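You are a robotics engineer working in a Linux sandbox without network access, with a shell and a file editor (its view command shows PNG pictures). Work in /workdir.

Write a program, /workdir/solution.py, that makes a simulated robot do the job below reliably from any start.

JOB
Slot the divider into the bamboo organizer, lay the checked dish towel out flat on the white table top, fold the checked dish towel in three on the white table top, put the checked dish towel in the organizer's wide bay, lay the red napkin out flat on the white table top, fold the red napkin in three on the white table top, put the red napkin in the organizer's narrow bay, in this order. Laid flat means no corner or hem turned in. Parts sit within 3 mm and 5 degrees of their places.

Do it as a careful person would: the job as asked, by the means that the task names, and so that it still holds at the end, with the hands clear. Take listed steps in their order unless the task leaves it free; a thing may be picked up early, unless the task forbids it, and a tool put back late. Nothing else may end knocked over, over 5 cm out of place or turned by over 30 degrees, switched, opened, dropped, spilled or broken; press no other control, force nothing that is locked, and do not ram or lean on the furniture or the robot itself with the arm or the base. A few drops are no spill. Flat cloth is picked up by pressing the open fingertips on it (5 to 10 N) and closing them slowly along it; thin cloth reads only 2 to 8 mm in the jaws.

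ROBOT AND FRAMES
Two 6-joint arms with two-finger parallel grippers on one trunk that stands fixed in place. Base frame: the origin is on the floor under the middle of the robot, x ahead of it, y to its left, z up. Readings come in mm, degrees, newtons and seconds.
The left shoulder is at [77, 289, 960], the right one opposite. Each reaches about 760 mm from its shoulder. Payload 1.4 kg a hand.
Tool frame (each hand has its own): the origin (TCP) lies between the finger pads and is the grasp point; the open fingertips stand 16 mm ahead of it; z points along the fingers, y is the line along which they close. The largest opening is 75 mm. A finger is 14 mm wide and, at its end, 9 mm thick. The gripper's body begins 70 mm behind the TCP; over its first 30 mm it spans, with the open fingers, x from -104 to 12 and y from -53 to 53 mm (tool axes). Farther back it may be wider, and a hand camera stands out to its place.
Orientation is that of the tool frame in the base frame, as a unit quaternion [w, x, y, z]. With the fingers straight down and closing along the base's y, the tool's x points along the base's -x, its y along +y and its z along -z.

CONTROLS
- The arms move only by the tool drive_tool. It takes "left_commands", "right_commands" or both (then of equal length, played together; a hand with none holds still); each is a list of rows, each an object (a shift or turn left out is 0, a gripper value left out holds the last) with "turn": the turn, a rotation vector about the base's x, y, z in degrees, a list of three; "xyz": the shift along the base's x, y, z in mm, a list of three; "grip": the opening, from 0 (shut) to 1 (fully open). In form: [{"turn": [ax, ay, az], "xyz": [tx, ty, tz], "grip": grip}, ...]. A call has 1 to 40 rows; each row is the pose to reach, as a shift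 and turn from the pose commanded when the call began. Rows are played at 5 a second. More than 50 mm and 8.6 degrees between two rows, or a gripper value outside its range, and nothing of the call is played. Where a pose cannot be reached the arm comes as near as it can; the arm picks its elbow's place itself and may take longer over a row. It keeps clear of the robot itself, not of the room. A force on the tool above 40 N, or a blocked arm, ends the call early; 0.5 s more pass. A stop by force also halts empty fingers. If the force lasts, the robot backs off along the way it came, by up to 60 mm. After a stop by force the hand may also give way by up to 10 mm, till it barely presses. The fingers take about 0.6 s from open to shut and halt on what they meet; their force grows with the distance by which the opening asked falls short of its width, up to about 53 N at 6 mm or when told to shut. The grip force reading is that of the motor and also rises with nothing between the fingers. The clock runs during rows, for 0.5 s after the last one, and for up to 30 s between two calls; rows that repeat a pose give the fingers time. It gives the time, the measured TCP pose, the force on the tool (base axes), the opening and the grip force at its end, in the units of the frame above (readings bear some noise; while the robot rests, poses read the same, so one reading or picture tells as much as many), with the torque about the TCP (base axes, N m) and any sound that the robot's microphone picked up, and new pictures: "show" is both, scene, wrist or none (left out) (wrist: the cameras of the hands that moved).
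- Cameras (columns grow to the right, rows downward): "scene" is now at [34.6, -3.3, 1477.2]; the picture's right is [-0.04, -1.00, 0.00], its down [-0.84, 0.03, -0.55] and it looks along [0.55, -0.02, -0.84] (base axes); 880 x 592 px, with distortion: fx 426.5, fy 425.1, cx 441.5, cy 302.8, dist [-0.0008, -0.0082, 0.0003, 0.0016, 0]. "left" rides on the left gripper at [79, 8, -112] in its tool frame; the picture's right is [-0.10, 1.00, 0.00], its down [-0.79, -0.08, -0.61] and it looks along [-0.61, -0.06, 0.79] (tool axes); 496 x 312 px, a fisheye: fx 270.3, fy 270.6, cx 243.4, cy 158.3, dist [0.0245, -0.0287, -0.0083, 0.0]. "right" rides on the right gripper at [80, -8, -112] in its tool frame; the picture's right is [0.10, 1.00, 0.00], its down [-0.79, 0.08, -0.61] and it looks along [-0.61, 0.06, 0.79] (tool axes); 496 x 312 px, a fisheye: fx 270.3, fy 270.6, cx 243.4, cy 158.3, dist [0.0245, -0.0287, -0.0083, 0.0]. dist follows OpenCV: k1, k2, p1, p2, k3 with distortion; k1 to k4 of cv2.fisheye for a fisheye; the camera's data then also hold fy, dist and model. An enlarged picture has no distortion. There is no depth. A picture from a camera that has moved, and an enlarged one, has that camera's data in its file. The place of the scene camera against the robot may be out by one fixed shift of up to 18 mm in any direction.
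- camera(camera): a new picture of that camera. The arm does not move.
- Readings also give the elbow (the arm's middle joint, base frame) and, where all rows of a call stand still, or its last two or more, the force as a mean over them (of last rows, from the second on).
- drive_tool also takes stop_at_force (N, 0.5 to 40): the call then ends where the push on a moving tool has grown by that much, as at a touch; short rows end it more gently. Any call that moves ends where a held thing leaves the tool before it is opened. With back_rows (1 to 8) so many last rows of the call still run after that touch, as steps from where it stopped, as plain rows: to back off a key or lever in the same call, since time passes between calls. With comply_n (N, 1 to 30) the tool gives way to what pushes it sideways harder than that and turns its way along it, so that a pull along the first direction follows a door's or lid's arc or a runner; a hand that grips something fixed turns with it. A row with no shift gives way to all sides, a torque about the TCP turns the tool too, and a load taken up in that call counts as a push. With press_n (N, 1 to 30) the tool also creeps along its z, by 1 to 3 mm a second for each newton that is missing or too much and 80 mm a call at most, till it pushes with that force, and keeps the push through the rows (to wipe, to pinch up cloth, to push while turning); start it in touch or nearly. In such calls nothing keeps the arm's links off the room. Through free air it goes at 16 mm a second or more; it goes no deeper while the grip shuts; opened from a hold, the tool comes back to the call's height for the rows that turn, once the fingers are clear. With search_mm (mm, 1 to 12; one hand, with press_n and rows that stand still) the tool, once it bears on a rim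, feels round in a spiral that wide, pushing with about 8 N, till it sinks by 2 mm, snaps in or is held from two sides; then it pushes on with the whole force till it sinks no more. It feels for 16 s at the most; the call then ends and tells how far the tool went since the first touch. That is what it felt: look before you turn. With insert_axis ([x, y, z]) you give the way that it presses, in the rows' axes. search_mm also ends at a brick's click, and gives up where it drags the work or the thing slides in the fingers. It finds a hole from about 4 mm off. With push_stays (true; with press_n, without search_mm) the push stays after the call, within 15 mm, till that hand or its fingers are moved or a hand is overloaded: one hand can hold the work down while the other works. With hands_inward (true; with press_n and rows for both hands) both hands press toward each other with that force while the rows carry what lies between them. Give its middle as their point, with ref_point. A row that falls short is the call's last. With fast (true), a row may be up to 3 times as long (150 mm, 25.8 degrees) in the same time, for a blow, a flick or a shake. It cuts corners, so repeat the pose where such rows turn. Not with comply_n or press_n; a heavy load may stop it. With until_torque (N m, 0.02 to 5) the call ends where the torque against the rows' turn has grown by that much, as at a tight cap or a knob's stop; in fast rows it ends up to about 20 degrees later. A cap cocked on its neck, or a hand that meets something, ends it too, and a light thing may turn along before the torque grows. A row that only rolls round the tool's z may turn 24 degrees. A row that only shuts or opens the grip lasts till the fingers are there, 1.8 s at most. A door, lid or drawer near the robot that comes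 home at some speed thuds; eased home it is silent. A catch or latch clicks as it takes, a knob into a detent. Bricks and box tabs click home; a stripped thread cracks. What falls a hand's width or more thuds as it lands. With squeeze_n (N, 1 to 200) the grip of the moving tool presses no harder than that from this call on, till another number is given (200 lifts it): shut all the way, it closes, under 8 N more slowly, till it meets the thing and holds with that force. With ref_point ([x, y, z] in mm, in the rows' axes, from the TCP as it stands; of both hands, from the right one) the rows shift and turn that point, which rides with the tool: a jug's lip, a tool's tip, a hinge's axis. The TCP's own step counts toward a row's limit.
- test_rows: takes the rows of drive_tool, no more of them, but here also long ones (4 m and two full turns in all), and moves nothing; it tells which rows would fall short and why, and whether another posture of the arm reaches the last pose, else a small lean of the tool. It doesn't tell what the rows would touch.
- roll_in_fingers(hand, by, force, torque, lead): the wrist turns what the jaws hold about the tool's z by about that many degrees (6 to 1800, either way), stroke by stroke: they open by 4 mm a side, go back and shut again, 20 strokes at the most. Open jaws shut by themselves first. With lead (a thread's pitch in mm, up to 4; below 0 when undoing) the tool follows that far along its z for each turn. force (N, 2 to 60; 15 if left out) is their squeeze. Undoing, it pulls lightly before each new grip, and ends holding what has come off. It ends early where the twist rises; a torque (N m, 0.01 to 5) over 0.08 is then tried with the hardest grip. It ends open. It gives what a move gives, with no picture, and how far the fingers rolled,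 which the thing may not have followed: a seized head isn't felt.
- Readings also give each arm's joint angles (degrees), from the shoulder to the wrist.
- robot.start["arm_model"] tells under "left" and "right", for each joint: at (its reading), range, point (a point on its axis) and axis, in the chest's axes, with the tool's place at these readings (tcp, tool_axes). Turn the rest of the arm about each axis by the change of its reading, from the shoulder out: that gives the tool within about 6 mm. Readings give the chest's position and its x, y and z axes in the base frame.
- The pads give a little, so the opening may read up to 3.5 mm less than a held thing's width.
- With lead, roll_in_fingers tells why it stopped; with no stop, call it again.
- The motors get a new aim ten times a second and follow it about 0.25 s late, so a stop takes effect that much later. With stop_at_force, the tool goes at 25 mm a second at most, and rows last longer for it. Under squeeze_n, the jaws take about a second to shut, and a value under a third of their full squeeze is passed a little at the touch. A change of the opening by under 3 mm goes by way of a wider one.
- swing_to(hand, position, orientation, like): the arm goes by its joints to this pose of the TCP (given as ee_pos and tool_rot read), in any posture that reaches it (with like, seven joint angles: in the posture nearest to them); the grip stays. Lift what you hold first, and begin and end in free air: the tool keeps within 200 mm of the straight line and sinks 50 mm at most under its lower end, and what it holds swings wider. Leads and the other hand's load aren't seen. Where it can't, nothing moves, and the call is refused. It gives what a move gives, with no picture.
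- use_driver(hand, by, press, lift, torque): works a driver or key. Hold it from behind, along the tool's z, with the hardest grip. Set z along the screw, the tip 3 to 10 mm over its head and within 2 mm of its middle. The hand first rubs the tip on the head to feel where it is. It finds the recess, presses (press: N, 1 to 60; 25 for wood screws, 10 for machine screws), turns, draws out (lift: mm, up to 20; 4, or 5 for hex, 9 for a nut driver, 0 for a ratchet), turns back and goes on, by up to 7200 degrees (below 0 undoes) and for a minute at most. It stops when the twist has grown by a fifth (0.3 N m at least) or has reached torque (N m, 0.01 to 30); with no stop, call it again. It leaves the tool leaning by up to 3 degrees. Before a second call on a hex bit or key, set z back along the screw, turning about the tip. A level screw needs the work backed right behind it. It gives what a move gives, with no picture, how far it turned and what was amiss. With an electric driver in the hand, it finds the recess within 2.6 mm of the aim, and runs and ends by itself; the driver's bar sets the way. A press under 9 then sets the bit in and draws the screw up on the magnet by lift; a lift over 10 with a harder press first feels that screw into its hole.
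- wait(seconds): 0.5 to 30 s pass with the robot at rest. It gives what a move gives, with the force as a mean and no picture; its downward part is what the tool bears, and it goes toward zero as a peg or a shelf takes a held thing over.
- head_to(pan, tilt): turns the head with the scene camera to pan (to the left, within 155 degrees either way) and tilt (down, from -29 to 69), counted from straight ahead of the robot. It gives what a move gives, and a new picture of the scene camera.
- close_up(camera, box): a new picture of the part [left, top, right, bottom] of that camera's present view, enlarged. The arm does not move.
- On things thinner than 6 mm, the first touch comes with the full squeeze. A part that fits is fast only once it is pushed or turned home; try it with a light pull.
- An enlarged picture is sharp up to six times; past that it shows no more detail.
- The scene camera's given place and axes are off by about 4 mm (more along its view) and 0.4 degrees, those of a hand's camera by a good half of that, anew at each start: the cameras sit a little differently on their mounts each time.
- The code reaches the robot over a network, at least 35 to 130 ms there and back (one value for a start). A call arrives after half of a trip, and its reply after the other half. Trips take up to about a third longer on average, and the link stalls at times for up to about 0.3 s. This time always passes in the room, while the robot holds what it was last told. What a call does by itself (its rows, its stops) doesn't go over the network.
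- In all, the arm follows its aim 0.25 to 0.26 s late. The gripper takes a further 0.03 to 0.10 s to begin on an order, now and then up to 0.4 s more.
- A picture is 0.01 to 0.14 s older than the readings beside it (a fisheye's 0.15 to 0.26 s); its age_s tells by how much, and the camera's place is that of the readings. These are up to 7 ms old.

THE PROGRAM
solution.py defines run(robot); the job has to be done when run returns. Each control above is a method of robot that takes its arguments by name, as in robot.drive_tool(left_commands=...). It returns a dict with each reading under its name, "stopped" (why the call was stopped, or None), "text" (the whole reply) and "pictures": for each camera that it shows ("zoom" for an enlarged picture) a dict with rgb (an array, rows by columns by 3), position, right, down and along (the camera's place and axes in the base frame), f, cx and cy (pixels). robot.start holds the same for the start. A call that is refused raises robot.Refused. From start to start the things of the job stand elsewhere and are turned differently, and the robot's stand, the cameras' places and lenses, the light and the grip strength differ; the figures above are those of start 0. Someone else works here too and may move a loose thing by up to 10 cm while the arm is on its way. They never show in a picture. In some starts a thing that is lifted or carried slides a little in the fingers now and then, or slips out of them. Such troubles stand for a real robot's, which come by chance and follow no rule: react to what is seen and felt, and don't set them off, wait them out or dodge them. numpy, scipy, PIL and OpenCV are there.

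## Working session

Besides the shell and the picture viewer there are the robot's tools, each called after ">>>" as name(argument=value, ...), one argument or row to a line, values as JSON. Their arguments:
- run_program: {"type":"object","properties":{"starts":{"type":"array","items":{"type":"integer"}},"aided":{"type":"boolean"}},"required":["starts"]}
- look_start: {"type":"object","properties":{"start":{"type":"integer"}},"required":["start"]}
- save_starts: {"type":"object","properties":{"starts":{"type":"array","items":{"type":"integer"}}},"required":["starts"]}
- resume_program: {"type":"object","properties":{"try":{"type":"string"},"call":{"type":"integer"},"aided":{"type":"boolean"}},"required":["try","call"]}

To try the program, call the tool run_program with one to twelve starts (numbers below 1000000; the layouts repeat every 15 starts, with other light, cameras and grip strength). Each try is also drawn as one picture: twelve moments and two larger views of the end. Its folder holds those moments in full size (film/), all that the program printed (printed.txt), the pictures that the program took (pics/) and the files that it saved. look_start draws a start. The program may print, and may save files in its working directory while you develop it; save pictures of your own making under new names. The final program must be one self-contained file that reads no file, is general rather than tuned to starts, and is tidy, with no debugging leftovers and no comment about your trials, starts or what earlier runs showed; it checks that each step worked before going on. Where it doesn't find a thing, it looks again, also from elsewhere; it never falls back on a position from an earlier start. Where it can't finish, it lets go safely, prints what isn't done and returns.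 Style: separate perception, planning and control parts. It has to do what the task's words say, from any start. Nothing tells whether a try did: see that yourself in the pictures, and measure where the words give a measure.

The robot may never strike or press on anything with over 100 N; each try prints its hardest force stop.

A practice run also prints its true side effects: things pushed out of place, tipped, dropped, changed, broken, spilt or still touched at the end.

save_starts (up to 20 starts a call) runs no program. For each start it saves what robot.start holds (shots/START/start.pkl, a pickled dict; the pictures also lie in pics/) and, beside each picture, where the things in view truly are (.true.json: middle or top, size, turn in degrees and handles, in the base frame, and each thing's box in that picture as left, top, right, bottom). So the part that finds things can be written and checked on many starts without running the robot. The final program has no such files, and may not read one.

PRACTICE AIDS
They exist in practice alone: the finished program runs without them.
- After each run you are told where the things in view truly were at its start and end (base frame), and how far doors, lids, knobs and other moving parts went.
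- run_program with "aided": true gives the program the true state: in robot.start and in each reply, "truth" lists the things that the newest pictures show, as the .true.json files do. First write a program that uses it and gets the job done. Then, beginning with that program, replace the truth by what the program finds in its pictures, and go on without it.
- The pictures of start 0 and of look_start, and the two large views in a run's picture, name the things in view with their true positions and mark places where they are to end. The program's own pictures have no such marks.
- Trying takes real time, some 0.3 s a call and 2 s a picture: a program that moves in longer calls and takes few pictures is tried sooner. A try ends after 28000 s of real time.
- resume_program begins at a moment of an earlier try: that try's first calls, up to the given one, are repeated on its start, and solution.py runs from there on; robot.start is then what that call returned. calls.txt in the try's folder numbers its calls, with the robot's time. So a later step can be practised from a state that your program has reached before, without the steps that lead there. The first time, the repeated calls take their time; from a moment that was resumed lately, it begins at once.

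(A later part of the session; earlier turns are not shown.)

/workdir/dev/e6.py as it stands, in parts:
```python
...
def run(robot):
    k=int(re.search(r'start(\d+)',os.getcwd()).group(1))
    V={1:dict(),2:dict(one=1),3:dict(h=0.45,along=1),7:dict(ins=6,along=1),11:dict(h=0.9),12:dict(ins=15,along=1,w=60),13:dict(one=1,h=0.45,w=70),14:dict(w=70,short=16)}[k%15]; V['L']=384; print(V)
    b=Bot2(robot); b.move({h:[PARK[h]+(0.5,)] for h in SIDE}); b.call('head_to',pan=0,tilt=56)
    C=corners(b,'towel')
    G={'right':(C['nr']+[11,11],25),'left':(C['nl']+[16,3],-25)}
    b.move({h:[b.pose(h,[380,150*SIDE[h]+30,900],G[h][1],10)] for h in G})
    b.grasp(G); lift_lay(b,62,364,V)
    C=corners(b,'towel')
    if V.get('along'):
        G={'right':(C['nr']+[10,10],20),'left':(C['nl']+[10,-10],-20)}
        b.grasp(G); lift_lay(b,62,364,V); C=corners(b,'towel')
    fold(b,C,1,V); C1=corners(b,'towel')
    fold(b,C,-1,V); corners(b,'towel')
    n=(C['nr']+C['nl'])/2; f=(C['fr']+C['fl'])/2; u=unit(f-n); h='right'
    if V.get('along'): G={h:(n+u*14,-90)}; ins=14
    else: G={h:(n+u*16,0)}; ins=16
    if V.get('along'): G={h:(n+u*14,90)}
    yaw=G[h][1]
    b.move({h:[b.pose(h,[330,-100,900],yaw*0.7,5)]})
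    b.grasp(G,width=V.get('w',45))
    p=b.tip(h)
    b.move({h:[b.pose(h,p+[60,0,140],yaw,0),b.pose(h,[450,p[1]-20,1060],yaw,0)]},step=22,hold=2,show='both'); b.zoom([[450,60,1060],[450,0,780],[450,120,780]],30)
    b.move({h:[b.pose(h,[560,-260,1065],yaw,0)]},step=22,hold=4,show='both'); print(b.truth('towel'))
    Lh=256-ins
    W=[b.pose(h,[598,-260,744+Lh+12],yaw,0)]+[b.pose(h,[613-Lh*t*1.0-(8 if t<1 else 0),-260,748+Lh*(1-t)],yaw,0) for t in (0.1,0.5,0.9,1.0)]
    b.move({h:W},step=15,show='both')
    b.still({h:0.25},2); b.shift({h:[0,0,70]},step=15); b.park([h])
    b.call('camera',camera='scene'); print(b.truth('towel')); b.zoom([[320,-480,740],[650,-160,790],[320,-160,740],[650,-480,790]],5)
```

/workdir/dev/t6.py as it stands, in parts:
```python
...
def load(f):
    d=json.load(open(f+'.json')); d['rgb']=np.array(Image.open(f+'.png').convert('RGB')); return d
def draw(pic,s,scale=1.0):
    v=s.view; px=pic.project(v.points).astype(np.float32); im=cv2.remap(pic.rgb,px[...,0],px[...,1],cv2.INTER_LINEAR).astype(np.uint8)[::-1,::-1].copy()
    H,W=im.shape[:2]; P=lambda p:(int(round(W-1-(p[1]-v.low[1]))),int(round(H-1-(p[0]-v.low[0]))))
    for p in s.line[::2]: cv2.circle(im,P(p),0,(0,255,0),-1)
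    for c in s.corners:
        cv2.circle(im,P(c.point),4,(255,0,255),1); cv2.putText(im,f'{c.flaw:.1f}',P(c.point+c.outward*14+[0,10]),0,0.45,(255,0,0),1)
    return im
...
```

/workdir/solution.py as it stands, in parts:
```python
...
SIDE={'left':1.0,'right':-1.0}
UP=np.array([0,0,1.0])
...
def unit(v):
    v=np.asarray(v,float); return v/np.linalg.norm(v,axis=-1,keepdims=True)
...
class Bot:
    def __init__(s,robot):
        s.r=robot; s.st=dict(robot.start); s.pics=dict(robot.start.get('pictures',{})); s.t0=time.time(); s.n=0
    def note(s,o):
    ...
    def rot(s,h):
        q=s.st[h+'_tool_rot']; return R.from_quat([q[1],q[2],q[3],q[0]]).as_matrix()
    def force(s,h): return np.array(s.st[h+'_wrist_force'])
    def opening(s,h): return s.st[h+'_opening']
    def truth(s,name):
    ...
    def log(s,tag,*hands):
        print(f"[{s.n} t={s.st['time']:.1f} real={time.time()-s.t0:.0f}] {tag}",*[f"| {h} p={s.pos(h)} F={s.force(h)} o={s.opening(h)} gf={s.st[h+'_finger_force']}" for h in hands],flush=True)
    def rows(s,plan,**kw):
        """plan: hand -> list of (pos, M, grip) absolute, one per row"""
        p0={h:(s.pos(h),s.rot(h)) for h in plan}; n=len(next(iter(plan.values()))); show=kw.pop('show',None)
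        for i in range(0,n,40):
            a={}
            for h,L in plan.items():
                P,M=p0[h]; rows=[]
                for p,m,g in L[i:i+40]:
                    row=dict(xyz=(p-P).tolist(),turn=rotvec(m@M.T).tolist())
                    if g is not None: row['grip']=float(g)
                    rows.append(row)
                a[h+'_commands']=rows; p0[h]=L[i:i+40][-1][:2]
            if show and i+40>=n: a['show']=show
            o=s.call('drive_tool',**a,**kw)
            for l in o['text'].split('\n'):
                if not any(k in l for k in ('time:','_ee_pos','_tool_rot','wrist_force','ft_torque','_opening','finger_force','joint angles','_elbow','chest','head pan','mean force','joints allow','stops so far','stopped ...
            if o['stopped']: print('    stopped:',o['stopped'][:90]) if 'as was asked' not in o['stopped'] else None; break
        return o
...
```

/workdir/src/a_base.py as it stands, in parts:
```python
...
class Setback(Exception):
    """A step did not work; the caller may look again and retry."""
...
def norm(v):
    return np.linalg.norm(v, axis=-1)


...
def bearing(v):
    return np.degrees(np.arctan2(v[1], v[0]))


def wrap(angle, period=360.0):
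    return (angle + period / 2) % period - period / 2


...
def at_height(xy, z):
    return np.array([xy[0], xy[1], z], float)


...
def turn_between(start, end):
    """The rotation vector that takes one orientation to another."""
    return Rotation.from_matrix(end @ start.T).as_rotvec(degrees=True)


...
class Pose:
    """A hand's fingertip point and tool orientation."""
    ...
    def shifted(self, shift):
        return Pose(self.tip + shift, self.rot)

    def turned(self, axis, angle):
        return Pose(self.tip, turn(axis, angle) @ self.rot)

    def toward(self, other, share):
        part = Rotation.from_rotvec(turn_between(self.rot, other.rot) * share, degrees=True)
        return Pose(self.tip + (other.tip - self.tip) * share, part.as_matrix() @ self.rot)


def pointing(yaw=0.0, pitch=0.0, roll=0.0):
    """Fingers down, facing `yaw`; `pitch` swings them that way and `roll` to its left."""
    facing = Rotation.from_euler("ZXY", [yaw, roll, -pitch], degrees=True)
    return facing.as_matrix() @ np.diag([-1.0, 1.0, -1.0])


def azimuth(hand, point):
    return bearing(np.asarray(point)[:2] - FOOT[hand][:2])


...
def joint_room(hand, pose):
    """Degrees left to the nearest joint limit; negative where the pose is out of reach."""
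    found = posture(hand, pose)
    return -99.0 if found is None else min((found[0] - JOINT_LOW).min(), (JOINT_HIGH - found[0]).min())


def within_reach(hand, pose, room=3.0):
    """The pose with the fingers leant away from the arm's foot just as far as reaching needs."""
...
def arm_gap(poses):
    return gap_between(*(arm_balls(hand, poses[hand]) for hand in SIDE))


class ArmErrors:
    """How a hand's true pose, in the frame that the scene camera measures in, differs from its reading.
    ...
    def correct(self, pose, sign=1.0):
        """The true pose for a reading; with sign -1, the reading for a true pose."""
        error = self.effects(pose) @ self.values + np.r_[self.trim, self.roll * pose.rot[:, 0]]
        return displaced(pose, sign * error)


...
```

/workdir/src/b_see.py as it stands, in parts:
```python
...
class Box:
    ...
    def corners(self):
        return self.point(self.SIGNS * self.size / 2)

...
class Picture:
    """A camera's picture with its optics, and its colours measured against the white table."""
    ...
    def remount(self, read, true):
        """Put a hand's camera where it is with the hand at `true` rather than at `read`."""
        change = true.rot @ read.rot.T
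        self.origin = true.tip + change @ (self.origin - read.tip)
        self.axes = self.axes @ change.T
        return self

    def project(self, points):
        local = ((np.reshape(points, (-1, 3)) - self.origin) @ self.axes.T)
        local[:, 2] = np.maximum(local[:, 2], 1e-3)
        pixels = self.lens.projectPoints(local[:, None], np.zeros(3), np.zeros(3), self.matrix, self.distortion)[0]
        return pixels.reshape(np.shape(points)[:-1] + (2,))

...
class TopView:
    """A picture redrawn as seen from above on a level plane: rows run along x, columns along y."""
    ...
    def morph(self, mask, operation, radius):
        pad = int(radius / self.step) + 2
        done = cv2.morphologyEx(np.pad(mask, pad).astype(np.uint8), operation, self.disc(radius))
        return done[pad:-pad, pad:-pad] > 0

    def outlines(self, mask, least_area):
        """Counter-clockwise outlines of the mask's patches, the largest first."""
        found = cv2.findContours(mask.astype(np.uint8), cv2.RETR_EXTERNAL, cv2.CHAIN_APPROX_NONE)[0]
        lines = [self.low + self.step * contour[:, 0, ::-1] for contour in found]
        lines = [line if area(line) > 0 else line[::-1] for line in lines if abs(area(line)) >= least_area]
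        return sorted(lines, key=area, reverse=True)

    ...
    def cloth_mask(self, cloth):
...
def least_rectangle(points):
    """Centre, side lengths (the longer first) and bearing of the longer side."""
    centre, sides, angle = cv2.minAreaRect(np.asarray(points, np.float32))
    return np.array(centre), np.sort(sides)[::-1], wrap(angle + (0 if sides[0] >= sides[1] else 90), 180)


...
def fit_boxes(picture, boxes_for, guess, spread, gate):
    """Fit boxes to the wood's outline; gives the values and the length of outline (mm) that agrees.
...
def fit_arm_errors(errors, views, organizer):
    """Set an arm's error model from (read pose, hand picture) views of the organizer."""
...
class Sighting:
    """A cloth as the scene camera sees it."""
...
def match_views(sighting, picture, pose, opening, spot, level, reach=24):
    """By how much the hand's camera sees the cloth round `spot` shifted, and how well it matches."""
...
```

View /workdir/dev/s.png

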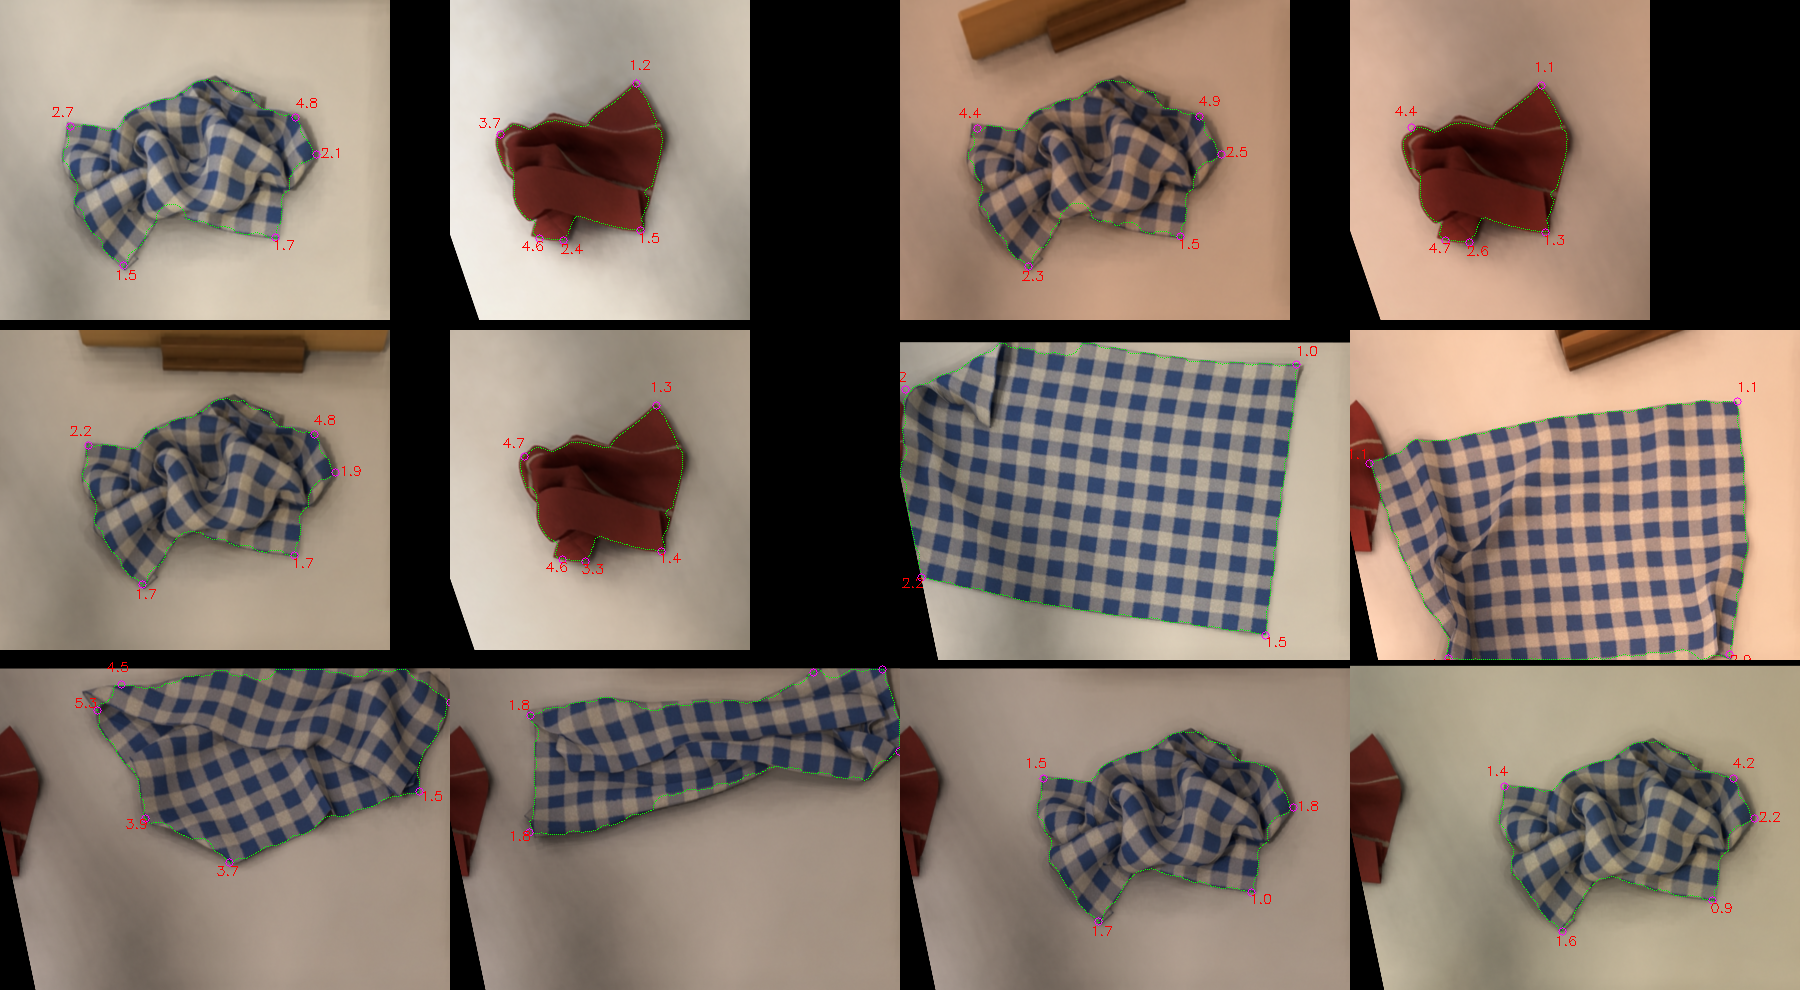

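```bash
cd /workdir; cat > src/d_ctl.py <<'E'


# ---------------------------------------------------------------------------------------------
# Control
# ---------------------------------------------------------------------------------------------

FAST, CARRY, SLOW = 210.0, 120.0, 40.0
ROWS_PER_SECOND, ROWS_PER_CALL, ROW_TURN = 5.0, 40, 7.5
PARKED = {hand: Pose(np.array([250.0, 400.0 * side, 1005.0]), pointing(25 * side, 5)) for hand, side in SIDE.items()}


class Arms:
    """Both arms, moved in true poses and kept clear of each other."""

    def __init__(self, robot):
        self.robot = robot
        self.state = dict(robot.start)
        self.errors = {hand: ArmErrors(hand) for hand in SIDE}

    def call(self, control, **arguments):
        try:
            reply = getattr(self.robot, control)(**arguments)
        except self.robot.Refused as refusal:
            raise Setback(f"{control} was refused: {refusal}") from refusal
        self.state.update(reply)
        return reply

    def reading(self, hand):
        w, x, y, z = self.state[hand + "_tool_rot"]
        rot = Rotation.from_quat([x, y, z, w]).as_matrix()
        return Pose(np.array(self.state[hand + "_ee_pos"]) + FINGER_REACH * rot[:, 2], rot)

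    def pose(self, hand):
        return self.errors[hand].correct(self.reading(hand))

    def force(self, hand):
        return np.array(self.state[hand + "_wrist_force"], float)

    def opening(self, hand):
        return self.state[hand + "_opening"]

    def hand_picture(self, hand):
        data = self.call("camera", camera=hand)["pictures"][hand]
        return Picture(data).remount(self.reading(hand), self.pose(hand))

    def aim(self, hand, pose):
        """The reading at which the hand truly stands at the pose, leant if reaching needs it."""
        return within_reach(hand, self.errors[hand].correct(pose, -1), 2.0)

    def play(self, rows, grips=None, **options):
        """Drive through read poses, one a row. `grips` gives a hand one opening (mm), or one a row."""
        count = len(next(iter(rows.values())))
        for first in range(0, count, ROWS_PER_CALL):
            commands = {}
            for hand, poses in rows.items():
                origin = self.reading(hand) if first == 0 else poses[first - 1]
                lines = [{"xyz": (pose.tcp - origin.tcp).tolist(), "turn": turn_between(origin.rot, pose.rot).tolist()}
                         for pose in poses[first:first + ROWS_PER_CALL]]
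                if grips and hand in grips:
                    for line, width in zip(lines, np.broadcast_to(grips[hand], count)[first:]):
                        line["grip"] = float(width / FULL_OPENING)
                commands[hand + "_commands"] = lines
            reply = self.call("drive_tool", **commands, **options)
            if reply["stopped"]:
                return reply["stopped"]
        return None

    def route(self, ways, speed):
        """Rows through the waypoints, at these speeds (mm/s) for the legs, eased in and out."""
        here = {hand: self.pose(hand) for hand in ways}
        track, clock = [{hand: self.reading(hand) for hand in ways}], [0.0]
        legs = len(next(iter(ways.values())))
        for leg, leg_speed in enumerate(np.broadcast_to(speed, legs)):
            goal = {hand: ways[hand][leg] for hand in ways}
            parts = 1 + int(max(max(norm(goal[h].tip - here[h].tip) / 25, norm(turn_between(here[h].rot, goal[h].rot)) / 8)
                                for h in ways))
            for part in range(1, parts + 1):
                last, step = track[-1], {h: self.aim(h, here[h].toward(goal[h], part / parts)) for h in ways}
                clock.append(clock[-1] + 1e-3 + max(
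                    max(norm(step[h].tcp - last[h].tcp) * ROWS_PER_SECOND / leg_speed,
                        norm(turn_between(last[h].rot, step[h].rot)) / ROW_TURN) for h in ways))
                track.append(step)
            here = goal
        count, paces = 0, np.zeros(0)
        while paces.sum() < clock[-1]:
            count += 1
            paces = np.minimum(1.0, 0.45 * np.minimum(np.arange(count) + 1, count - np.arange(count)))
        marks = np.interp(np.cumsum(paces) * clock[-1] / paces.sum(), clock, np.arange(len(clock)))
        firsts = np.minimum(marks.astype(int), len(track) - 2)
        return {h: [track[i][h].toward(track[i + 1][h], mark - i) for i, mark in zip(firsts, marks)] for h in ways}

    def move(self, ways, speed=FAST, grips=None, hold=0, **options):
        """Move hands through lists of true poses; a Setback if they would meet or do not arrive."""
        rows = {hand: poses + poses[-1:] * hold for hand, poses in self.route(ways, speed).items()}
        standing = {hand: self.reading(hand) for hand in SIDE}
        least = min(5.0, arm_gap(standing) - 5)
        if any(arm_gap({**standing, **dict(zip(rows, poses))}) < least for poses in zip(*rows.values())):
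            raise Setback("the arms would come too near each other")
        stopped = self.play(rows, grips, **options)
        if stopped and "left the tool" in stopped:
            raise Setback("the held thing slipped out")
        if stopped and "stop_at_force" not in options:
            raise Setback(stopped)
        if not stopped and max(norm(self.reading(hand).tip - rows[hand][-1].tip) for hand in rows) > 30:
            raise Setback("a hand did not arrive")
        return stopped

    def shift(self, shifts, speed=SLOW, **options):
        return self.move({hand: [self.pose(hand).shifted(shift)] for hand, shift in shifts.items()}, speed, **options)

    def stand(self, hands, rows, grips=None, **options):
        return self.play({hand: [self.reading(hand)] * rows for hand in hands}, grips, **options)

    def park(self, hands, clear, grips=None):
        """Rise to the height `clear` and draw back out of the scene camera's view."""
        ways = {}
        for hand in hands:
            pose = self.pose(hand)
            if norm(pose.tip - PARKED[hand].tip) > 25:
                ways[hand] = [pose.shifted(UP * max(clear - pose.tip[2], 0)), PARKED[hand]]
        if ways:
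            self.move(ways, grips=grips)

    def level_fingers(self, hand, press, opening):
        """Roll a pressing hand till both fingertips bear."""
        for size in (1.5, 1.1, 0.8, 0.5):
            pose = self.reading(hand)
            axis = unit(np.cross(pose.rot[:, 1], UP))
            lever = 1000 * np.dot(self.state[hand + "_ft_torque"], axis) / max(self.force(hand)[2], 4)
            share = np.clip(lever / (opening / 2 + 3), -1, 1)
            if abs(share) < 0.5:
                break
            self.play({hand: [pose.turned(axis, share * size)] * 2}, press_n=press)
E
cat > src/e_job.py <<'E'


class Station:
    """The robot at its table: looks, and keeps what it has found."""
    GAZE = (0.0, 56.0)

    def __init__(self, robot):
        self.arms = Arms(robot)
        self.level = 740.0
        self.organizer = None
        self.scene = None

    def overview(self):
        self.scene = Picture(self.arms.call("camera", camera="scene")["pictures"]["scene"])
        return self.scene

    def close_up(self, points, margin=10):
        pixels = self.scene.project(np.array(points, float))
        size = self.scene.rgb.shape[1::-1]
        box = np.r_[np.maximum(pixels.min(0) - margin, 0), np.minimum(pixels.max(0) + margin, size)]
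        return Picture(self.arms.call("close_up", camera="scene", box=[int(v) for v in box])["pictures"]["zoom"])

    def whole_view(self):
        return TopView(self.overview(), (200, -650), (950, 600), self.level, 3.0)

    def find_organizer(self):
        view = self.whole_view()
        patches = [least_rectangle(line) for line in view.outlines(view.morph(view.wood, cv2.MORPH_OPEN, 45), 40000)]
        patches = [patch for patch in patches if norm(patch[1] - ORGANIZER_SIZE[:2] - 20) < 70]
        if not patches:
            raise Setback("the organizer is not in view")
        centre, _, yaw = patches[0]
        centre = centre - 0.03 * (centre - self.scene.origin[:2])
        picture = self.close_up(Box.standing(centre, self.level, yaw, ORGANIZER_SIZE + 20).corners())
        fits = [fit_boxes(picture, lambda v: [Box.standing(v[:2], v[3], v[2], ORGANIZER_SIZE)],
                          [*centre, wrap(yaw + quarter, 180), self.level], [20, 20, 5, 15], 30) for quarter in (0, 90)]
        values, agreeing = max(fits, key=lambda fit: fit[1])
        if agreeing < 600:
            raise Setback("the organizer's outline is not clear")
        self.organizer = Box.standing(values[:2], values[3], values[2], ORGANIZER_SIZE)
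        self.level = values[3]

    def calibrate(self, hand):
        views = []
        for x, y, height in ((350, 30, 150), (490, 0, 140), (400, -110, 160)):
            tip = np.array([x, y, self.level + height])
            yaw = bearing(self.organizer.centre - tip)
            yaw = azimuth(hand, tip) + np.clip(wrap(yaw - azimuth(hand, tip)), -95, 95)
            self.arms.move({hand: [Pose(tip, pointing(yaw, 25))]}, grips={hand: 0}, hold=1)
            views.append((self.arms.reading(hand), self.arms.hand_picture(hand)))
        fit_arm_errors(self.arms.errors[hand], views, self.organizer)
        self.arms.park([hand], self.level + 150)

    def find_cloth(self, cloth):
        view = self.whole_view()
        lines = view.outlines(view.cloth_mask(cloth), 2500)
        if not lines:
            raise Setback(f"the {cloth.name} is not in view")
        low, high = lines[0].min(0) - 30, lines[0].max(0) + 30
        picture = self.close_up([[x, y, self.level] for x in (low[0], high[0]) for y in (low[1], high[1])], 0)
        view = TopView(picture, low, high, self.level + 1)
        lines = view.outlines(view.cloth_mask(cloth), 2500)
        if not lines:
            raise Setback(f"the {cloth.name} is not clear in the picture")
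        self.picture = picture
        return Sighting(cloth, view, lines[0])
E
cat > dev/dbg.py <<'E'


# ---- dev hooks
import os,re,time,pickle,traceback
from PIL import Image
np.set_printoptions(precision=1,suppress=True,linewidth=220)
START=int(re.search(r'start(\d+)',os.getcwd()).group(1)) if re.search(r'start(\d+)',os.getcwd()) else 0
D=dict(n=0,t=0,t0=time.time(),k=0,truth={})
def log(*a):
    with open('log.txt','a') as f: print(f"[{D['n']} t={D['t']:.0f}]",*[round(float(x),2) if isinstance(x,(float,np.floating)) else x for x in a],file=f)
_call=Arms.call
def call(self,control,**a):
    r=_call(self,control,**a); D['n']+=1; D['t']=self.state['time']; D['arms']=self
    for t in r.get('truth',[]) or []: D['truth'][t['name']]=t
    if control=='drive_tool':
        for l in r['text'].split('\n'):
            if not any(k in l for k in ('time:','_ee_pos','_tool_rot','wrist_force','ft_torque','_opening','finger_force','joint angles','_elbow','chest','head pan','mean force','joints allow','stops so far','truth','picture','as was asked')): log('   !',l[:170])
    return r
Arms.call=call
def truth(name):
    for k,t in D['truth'].items():
        if name in k: return t
def save(tag,im):
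    D['k']+=1; Image.fromarray(np.ascontiguousarray(im)).save(f"d{D['k']:03d}_{D['n']}_{tag}.jpg",quality=88)
def top_rgb(pic,v):
    px=pic.project(v.points).astype(np.float32); return cv2.remap(pic.rgb,px[...,0],px[...,1],cv2.INTER_LINEAR).astype(np.uint8)[::-1,::-1].copy()
def draw(pic,s,marks=()):
    v=s.view; im=top_rgb(pic,v); H,W=im.shape[:2]; P=lambda p:(int(round(W-1-(p[1]-v.low[1]))),int(round(H-1-(p[0]-v.low[0]))))
    for p in s.line[::4]: cv2.circle(im,P(p),0,(0,255,0),-1)
    for c in s.corners:
        cv2.circle(im,P(c.point),3,(255,0,255),1); cv2.putText(im,f'{c.flaw:.1f}',P(c.point+c.outward*14+[0,10]),0,0.4,(255,0,0),1)
    return im
_find=Station.find_cloth
def find_cloth(self,cloth):
    s=_find(self,cloth); save('look',draw(self.picture,s)); t=truth(cloth.name)
    log('look',cloth.name[:3],'cover',s.cover,'c',s.centre,'sides',s.sides,'yaw',s.yaw,'| true',*([np.array(t['corners']).astype(int).tolist(),t['top_z']] if t else [])); return s
Station.find_cloth=find_cloth
def snap(arms,hand,tag):
    save(tag+hand[0],arms.call('camera',camera=hand)['pictures'][hand]['rgb'][20:230,90:400])
def guarded(f):
    def run(robot):
        try: f(robot)
        except Exception: log(traceback.format_exc()[-900:]); print('EXC')
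        log('end real',time.time()-D['t0'])
    return run
E
cat > dev/x1.py <<'E'
def pinch(S,hand,seen,spot,yaw,pitch,inward,width=38,press=7,anchor=0.0,lift=14):
    A=S.arms; E=A.errors[hand]; E.trim[:2]=0
    at=lambda z: Pose(at_height(spot,S.level+z),pointing(yaw,pitch))
    here=A.pose(hand); ways=[at(90),at(22)]
    A.move({hand:ways},[FAST,CARRY],grips={hand:width},hold=1)
    pic=A.hand_picture(hand); shift,like=match_views(seen,pic,A.pose(hand),A.opening(hand),spot,S.level+1)
    E.trim[:2]-=shift
    A.move({hand:[at(6),at(0)]},[60,SLOW]); A.stand([hand],3,press_n=press); z=A.pose(hand).tip[2]-S.level
    r0=np.degrees(np.arcsin(A.pose(hand).rot[2,1])); A.level_fingers(hand,press,width); r1=np.degrees(np.arcsin(A.pose(hand).rot[2,1])); err=A.pose(hand).tip[:2]-spot
    E.trim[2]-=0.7*(z-0.5)
    p=A.reading(hand); ax=p.rot[:,1]*[1,1,0]; ax=ax*np.sign(ax[:2]@inward)
    ks=np.array([0.75,0.5,0.25,0,0])
    st=A.play({hand:[p.shifted(ax*anchor*width/2*(1-k)) for k in ks]},{hand:width*ks},press_n=press)
    if A.opening(hand)>8: A.stand([hand],2,{hand:0})
    o=A.opening(hand)
    try: A.shift({hand:UP*lift},30)
    except Setback as e: log('  ',e)
    log('pinch',hand,spot.round(),'yaw',round(yaw),pitch,'shift',shift,'like',like,'z',z,'roll',r0,r1,'err',err,'open',o,A.opening(hand))
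    return A.opening(hand)>0.45
def pick_pitch(hand,spot,yaw,level,lo=0):
    for p in range(lo,50,3):
        if min(joint_room(hand,Pose(at_height(spot,level+z),pointing(yaw,p))) for z in (0,25))>6: return p
    return None
def setup(robot):
    S=Station(robot); A=S.arms
    A.park(SIDE,0,grips={h:0 for h in SIDE}); A.call('head_to',pan=0,tilt=56); S.find_organizer(); log('org',S.organizer.centre,S.organizer.yaw,S.level)
    for h in SIDE: S.calibrate(h); log('cal',h,A.errors[h].values)
    S.off=S.organizer.centre[:2]-[485,-322]
    return S
def pair(S,x,y,z,span,yaws,pitch):
    return {h:Pose(np.array([x+S.off[0],y+S.off[1]+SIDE[h]*span/2,S.level+z]),pointing(yaws[h],pitch)) for h in SIDE}
def path(*W): return {h:[w[h] for w in W] for h in W[0]}
def span(A): return norm(A.pose('left').tip-A.pose('right').tip)
def lay(S,yc,full,yaws,V,far=568,hang=256):
    A=S.arms; s=min(span(A),full-50); P=lambda x,z,s,p=25: pair(S,x,yc,z,s,yaws,p)
    A.move(path(P(400,150,s),P(400,hang+30,s)),150)
    while s<full+6:
        s=min(s+35,full-12) if s<full-13 else s+8
        A.move(path(P(400,hang+30,s)),SLOW,hold=1); pull=A.force('right')[1]-A.force('left')[1]; log(f'   span {s:.0f} {span(A):.0f} pull {pull:.1f}')
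        if pull>7: break
    save('hang',S.overview().rgb.astype(np.uint8)[60:400,190:700])
    s=span(A)-V.get('slack',6)
    A.move(path(P(280,hang-10,s),P(280,hang/2,s)),150,hold=1)
    A.move(path(P(380,45,s),P(far-25,16,s),P(far,V.get('zr',6),s)),[CARRY,CARRY,50]); log('laid',*[A.pose(h).tip for h in SIDE])
    for h in SIDE: snap(A,h,'down')
    A.stand(SIDE,3,{h:V.get('open',24) for h in SIDE})
    for h in SIDE: snap(A,h,'open')
    A.shift({h:np.array([10,6*SIDE[h],30]) for h in SIDE},60)
    for h in SIDE: snap(A,h,'up')
    A.park(SIDE,S.level+120)
def grab_pair(S,seen,V,targets):
    A=S.arms; C={h:min(seen.corners,key=lambda c:norm(c.point-targets[h])) for h in SIDE}; G={}
    for h,c in C.items():
        held=c.edges[0] if h=='right' else c.edges[1]; other=c.edges[1] if h=='right' else c.edges[0]
        a,b=V.get('ins',(12,10)); spot=c.point+held*a+other*b
        yaw=bearing(held)+SIDE[h]*V.get('out',0); G[h]=(spot,yaw,pick_pitch(h,spot,yaw,S.level,V.get('pitch',27)),other)
    log('gap',arm_gap({h:Pose(at_height(G[h][0],S.level),pointing(*G[h][1:3])) for h in G}))
    for h in ('right','left'):
        for k in range(3):
            if pinch(S,h,seen,*G[h],width=V.get('w',38),anchor=V.get('anchor',0)): break
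        else: raise Setback('pinch')
        snap(A,h,'held')
        if h=='right': p=A.pose(h); A.move({h:[Pose(p.tip+[0,-10,15],pointing(G[h][1],40))]},SLOW*2)
@guarded
def run(robot):
    V={1:dict(),2:dict(anchor=1),3:dict(out=45),11:dict(anchor=0.5,ins=(8,8)),12:dict(ins=(16,14),w=46),13:dict(out=45,anchor=1,zr=12),14:dict(out=25,anchor=0.5,zr=0,open=40)}[START%15]; log(V)
    S=setup(robot); A=S.arms; yaws={h:-SIDE[h]*(85-V.get('out',0)) for h in SIDE}
    seen=S.find_cloth(TOWEL); tg={'right':S.off+[403,-46],'left':S.off+[371,108]}
    for it in range(3):
        grab_pair(S,seen,V,tg); lay(S,62,384-2*V.get('ins',(12,10))[0],yaws,V); seen=S.find_cloth(TOWEL); tg={'right':S.off+[320,-130],'left':S.off+[320,250]}
E
cat > dev/mk.sh <<'E'
#!/bin/bash
# solution.py = src parts + the given dev files
cd /workdir; cat src/[a-z]_*.py > solution.py; for f in "$@"; do cat dev/$f >> solution.py; done; python3 -m py_compile solution.py && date
E
cat > dev/sh.py <<'E'
import sys,glob,os,re
from PIL import Image, ImageDraw
# sh.py run regex cols cellw cellh [starts]  -> one row group per start
run,rx,cols,w,h=sys.argv[1],sys.argv[2],*map(int,sys.argv[3:6]); starts=sys.argv[6:]
dirs=[f'/workdir/runs/{run}_start{s}' for s in starts] or sorted(glob.glob(f'/workdir/runs/{run}_start*'),key=lambda d:int(d.split('start')[1]))
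cells=[]
for d in dirs:
    fs=[f for f in sorted(glob.glob(d+'/d*.jpg')) if re.search(rx,os.path.basename(f))]
    a,b=(os.environ.get('R','0:999').split(':')); fs=fs[int(a):int(b) if b else None]
    cells+=fs+([None]*(-len(fs)%cols) if not os.environ.get('PACK') else [])
S=Image.new('RGB',(cols*w,h*((len(cells)+cols-1)//cols))); D=ImageDraw.Draw(S)
for k,f in enumerate(cells):
    if not f: continue
    im=Image.open(f); s=min(w/im.width,h/im.height); S.paste(im.resize((int(im.width*s),int(im.height*s)),Image.LANCZOS),(k%cols*w,k//cols*h))
    t=f.split('start')[1].split('/')[0]+' '+os.path.basename(f)[5:-4]; D.rectangle([k%cols*w,k//cols*h,k%cols*w+6*len(t),k//cols*h+11],fill=0); D.text((k%cols*w+1,k//cols*h),t,fill=(0,255,0))
S.save('/workdir/dev/s.png'); print(S.size)
E
dev/mk.sh dbg.py x1.py
cat > dev/t7.py <<'E'
import os,sys; os.chdir('/tmp'); exec(open('/workdir/solution.py').read())
class Fake:
    class Refused(Exception): pass
    def __init__(s,k):
        s.rec=pickle.load(open(f'/workdir/runs/011_start{k}/rec.pkl','rb')); s.start=s.rec[0]['st']
    def camera(s,camera): return dict(pictures={'scene':s.rec[0]['pic']})
    def close_up(s,camera,box): print(box); return dict(pictures={'zoom':s.rec[s.z]['pic']})
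    def drive_tool(s,**k): print({a:len(v) for a,v in k.items()}); return dict(stopped=None,text='')
for k in (14,0,6):
    F=Fake(k); S=Station(F); F.z=1; t=time.time(); S.find_organizer(); print(S.organizer.centre,S.organizer.yaw,S.level,time.time()-t); F.z=2; S.find_cloth(TOWEL)
    for h,idx in (('right',(4,5,6)),('left',(5,7,8))):
        rs=[r for r in F.rec if r['tag']=='view' and r['hand']==h]; V=[]
        for i in idx: S.arms.state.update(rs[i]['st']); V.append((S.arms.reading(h),Picture(rs[i]['pic'])))
        t=time.time(); fit_arm_errors(S.arms.errors[h],V,S.organizer); print(h,S.arms.errors[h].values,time.time()-t)
        for r in F.rec:
            if r['tag']=='touch' and r['hand']==h: S.arms.state.update(r['st']); print(round(S.arms.pose(h).tip[2]-S.level,1),end=' ')
        print()
t=time.time(); r=S.arms.route({'left':[PARKED['left']]},FAST); print(len(r['left']),time.time()-t)
E
python3 dev/t7.py
```

```text
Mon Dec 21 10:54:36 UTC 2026
[502, 225, 739, 410]
[ 480.9 -305.9  768.8] -0.2588083958336211 746.2925527330609 0.8262274265289307
[322, 279, 492, 384]
right [  0.7  -0.9  -0.2  -3.   -0.4   1.  -14.1  14.1  -0.5  -2.8   1.3   0.4] 0.2051546573638916
-1.3 11.6 7.5 3.2 15.5 19.4 
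left [ 0.2  0.5  0.1  2.7  0.4  0.5  5.5 14.1  4.2 -0.5  0.9 -0.5] 0.19788742065429688
5.2 -3.2 -3.0 1.4 -2.0 1.9 
[503, 226, 735, 407]
[ 483.2 -310.4  770.9] 0.09642363575266363 748.3641607147912 0.4674263000488281
[328, 280, 495, 382]
right [ 0.8 -0.3 -0.5 -0.5 -0.9  1.2 -4.5  9.9  3.6 -1.8 -0.4  0.4] 0.16047096252441406
2.3 7.3 0.9 1.5 9.0 9.7 
left [ 1.3  0.5  0.5  2.4 -2.1 -5.6  5.4 13.2 13.1 -0.2  2.2 -2. ] 0.18175435066223145
12.0 2.6 3.1 9.0 18.4 8.8 
[498, 231, 707, 393]
[ 495.6 -325.2  759.9] 0.18579335006427142 737.4311711691051 0.2780916690826416
[349, 280, 494, 372]
right [-0.3  0.  -0.4  3.1  0.2  1.5 20.1 -1.3 -4.9 -1.3  0.4  0.1] 0.12295198440551758
4.1 4.2 6.3 6.6 9.8 8.7 
left [ 0.4  0.9  0.7  2.4  1.9 -0.4 17.5 -9.3  4.  -0.8  1.9 -0.9] 0.1496262550354004
9.3 -0.8 3.3 7.0 11.4 4.1 
13 0.02553272247314453
```

>>> run_program(
  starts=[1,2,3,11,12,13,14],
  aided=true,
)

```text
start 1: the program ran to its end; ended at 178 s after 101 calls; force stops 0; side effects: check towel is still touched; picture: runs/012_start1/film.png
truly, at the start (base frame, mm): bamboo divider middle [677.0, 41.0, 772.0], turned -92.0 degrees; checked dish towel middle [470.0, 49.0, 759.0]; white table top top [635.0, -22.0, 740.0], turned 90.0 degrees; organizer's wide bay top [485.0, -261.0, 744.0], turned 0.0 degrees; red napkin middle [466.0, 353.0, 762.0]; organizer's narrow bay top [485.0, -407.0, 744.0], turned 0.0 degrees; bamboo organizer middle [485.0, -322.0, 762.0], turned 0.0 degrees
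truly, at the end (base frame, mm): bamboo divider middle [677.0, 41.0, 772.0], turned -92.0 degrees; checked dish towel middle [440.0, 53.0, 743.0]; white table top top [635.0, -22.0, 740.0], turned 90.0 degrees; red napkin middle [466.0, 353.0, 762.0]; bamboo organizer middle [485.0, -322.0, 762.0], turned 0.0 degrees; slotted rest middle [677.0, 41.0, 751.0], turned -92.0 degrees
EXC

start 2: the program ran to its end; ended at 190 s after 145 calls; force stops 0; side effects: none; picture: runs/012_start2/film.png
truly, at the start (base frame, mm): bamboo divider middle [674.0, 7.0, 772.0], turned -107.0 degrees; checked dish towel middle [470.0, 49.0, 759.0]; white table top top [635.0, -22.0, 740.0], turned 90.0 degrees; organizer's wide bay top [485.0, -261.0, 744.0], turned 0.0 degrees; red napkin middle [466.0, 353.0, 762.0]; organizer's narrow bay top [485.0, -407.0, 744.0], turned 0.0 degrees; bamboo organizer middle [485.0, -322.0, 762.0], turned 0.0 degrees; slotted rest middle [674.0, 7.0, 751.0], turned -107.0 degrees
truly, at the end (base frame, mm): bamboo divider middle [674.0, 7.0, 772.0], turned -107.0 degrees; checked dish towel middle [472.0, 43.0, 741.0]; white table top top [635.0, -22.0, 740.0], turned 90.0 degrees; organizer's wide bay top [485.0, -261.0, 744.0], turned 0.0 degrees; red napkin middle [466.0, 353.0, 762.0]; organizer's narrow bay top [485.0, -407.0, 744.0], turned 0.0 degrees; bamboo organizer middle [485.0, -322.0, 762.0], turned 0.0 degrees

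start 3: the program ran to its end; ended at 32 s after 23 calls; force stops 1, the hardest at 50 N; side effects: check towel is still touched; picture: runs/012_start3/film.png
truly, at the start (base frame, mm): bamboo divider middle [653.0, 1.0, 772.0], turned -86.0 degrees; checked dish towel middle [470.0, 49.0, 759.0]; white table top top [635.0, -22.0, 740.0], turned 90.0 degrees; organizer's wide bay top [485.0, -261.0, 744.0], turned 0.0 degrees; red napkin middle [466.0, 353.0, 762.0]; organizer's narrow bay top [485.0, -407.0, 744.0], turned 0.0 degrees; bamboo organizer middle [485.0, -322.0, 762.0], turned 0.0 degrees; slotted rest middle [653.0, 1.0, 751.0], turned -86.0 degrees
truly, at the end (base frame, mm): bamboo divider middle [653.0, 1.0, 772.0], turned -86.0 degrees; checked dish towel middle [470.0, 49.0, 759.0]; white table top top [635.0, -22.0, 740.0], turned 90.0 degrees; organizer's wide bay top [485.0, -261.0, 744.0], turned 0.0 degrees; red napkin middle [466.0, 353.0, 762.0]; slotted rest middle [653.0, 1.0, 751.0], turned -86.0 degrees; bamboo organizer middle [485.0, -322.0, 762.0], turned 0.0 degrees
EXC

start 11: the program ran to its end; ended at 131 s after 100 calls; force stops 0; side effects: check towel is still touched; picture: runs/012_start11/film.png
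truly, at the start (base frame, mm): bamboo divider middle [722.0, -64.0, 772.0], turned -88.0 degrees; checked dish towel middle [470.0, 49.0, 759.0]; white table top top [635.0, -22.0, 740.0], turned 90.0 degrees; organizer's wide bay top [485.0, -261.0, 744.0], turned 0.0 degrees; red napkin middle [466.0, 353.0, 762.0]; organizer's narrow bay top [485.0, -407.0, 744.0], turned 0.0 degrees; bamboo organizer middle [485.0, -322.0, 762.0], turned 0.0 degrees
truly, at the end (base frame, mm): bamboo divider middle [722.0, -64.0, 772.0], turned -88.0 degrees; checked dish towel middle [461.0, 67.0, 744.0]; white table top top [635.0, -22.0, 740.0], turned 90.0 degrees; red napkin middle [466.0, 353.0, 762.0]; bamboo organizer middle [485.0, -322.0, 762.0], turned 0.0 degrees; slotted rest middle [722.0, -64.0, 751.0], turned -88.0 degrees
EXC

start 12: the program ran to its end; ended at 220 s after 138 calls; force stops 0; side effects: none; picture: runs/012_start12/film.png
truly, at the start (base frame, mm): bamboo divider middle [657.0, -8.0, 772.0], turned -93.0 degrees; checked dish towel middle [470.0, 49.0, 759.0]; white table top top [635.0, -22.0, 740.0], turned 90.0 degrees; organizer's wide bay top [485.0, -261.0, 744.0], turned 0.0 degrees; red napkin middle [466.0, 353.0, 762.0]; organizer's narrow bay top [485.0, -407.0, 744.0], turned 0.0 degrees; bamboo organizer middle [485.0, -322.0, 762.0], turned 0.0 degrees; slotted rest middle [657.0, -8.0, 751.0], turned -93.0 degrees
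truly, at the end (base frame, mm): bamboo divider middle [657.0, -8.0, 772.0], turned -93.0 degrees; checked dish towel middle [482.0, 44.0, 742.0]; white table top top [635.0, -22.0, 740.0], turned 90.0 degrees; organizer's wide bay top [485.0, -261.0, 744.0], turned 0.0 degrees; red napkin middle [466.0, 353.0, 762.0]; organizer's narrow bay top [485.0, -407.0, 744.0], turned 0.0 degrees; bamboo organizer middle [485.0, -322.0, 762.0], turned 0.0 degrees

start 13: the program ran to its end; ended at 129 s after 104 calls; force stops 1, the hardest at 45 N; side effects: linen box is still touched; picture: runs/012_start13/film.png
truly, at the start (base frame, mm): bamboo divider middle [693.0, 1.0, 772.0], turned -64.0 degrees; checked dish towel middle [470.0, 49.0, 759.0]; white table top top [635.0, -22.0, 740.0], turned 90.0 degrees; organizer's wide bay top [485.0, -261.0, 744.0], turned 0.0 degrees; red napkin middle [466.0, 353.0, 762.0]; organizer's narrow bay top [485.0, -407.0, 744.0], turned 0.0 degrees; bamboo organizer middle [485.0, -322.0, 762.0], turned 0.0 degrees
truly, at the end (base frame, mm): bamboo divider middle [693.0, 1.0, 772.0], turned -64.0 degrees; checked dish towel middle [439.0, 46.0, 741.0]; white table top top [635.0, -22.0, 740.0], turned 90.0 degrees; organizer's wide bay top [508.0, -255.0, 744.0], turned -2.0 degrees; red napkin middle [466.0, 354.0, 762.0]; bamboo organizer middle [506.0, -316.0, 762.0], turned -2.0 degrees; slotted rest middle [693.0, 1.0, 751.0], turned -64.0 degrees
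EXC

start 14: the program ran to its end; ended at 127 s after 94 calls; force stops 0; side effects: check towel is still touched; picture: runs/012_start14/film.png
truly, at the start (base frame, mm): bamboo divider middle [673.0, -45.0, 772.0], turned -90.0 degrees; checked dish towel middle [470.0, 49.0, 759.0]; white table top top [635.0, -22.0, 740.0], turned 90.0 degrees; organizer's wide bay top [485.0, -261.0, 744.0], turned 0.0 degrees; red napkin middle [466.0, 353.0, 762.0]; organizer's narrow bay top [485.0, -407.0, 744.0], turned 0.0 degrees; bamboo organizer middle [485.0, -322.0, 762.0], turned 0.0 degrees
truly, at the end (base frame, mm): bamboo divider middle [673.0, -45.0, 772.0], turned -90.0 degrees; checked dish towel middle [436.0, 46.0, 743.0]; white table top top [635.0, -22.0, 740.0], turned 90.0 degrees; organizer's wide bay top [485.0, -261.0, 744.0], turned 0.0 degrees; red napkin middle [468.0, 358.0, 761.0]; slotted rest middle [673.0, -45.0, 751.0], turned -90.0 degrees; bamboo organizer middle [485.0, -322.0, 762.0], turned 0.0 degrees
EXC
```

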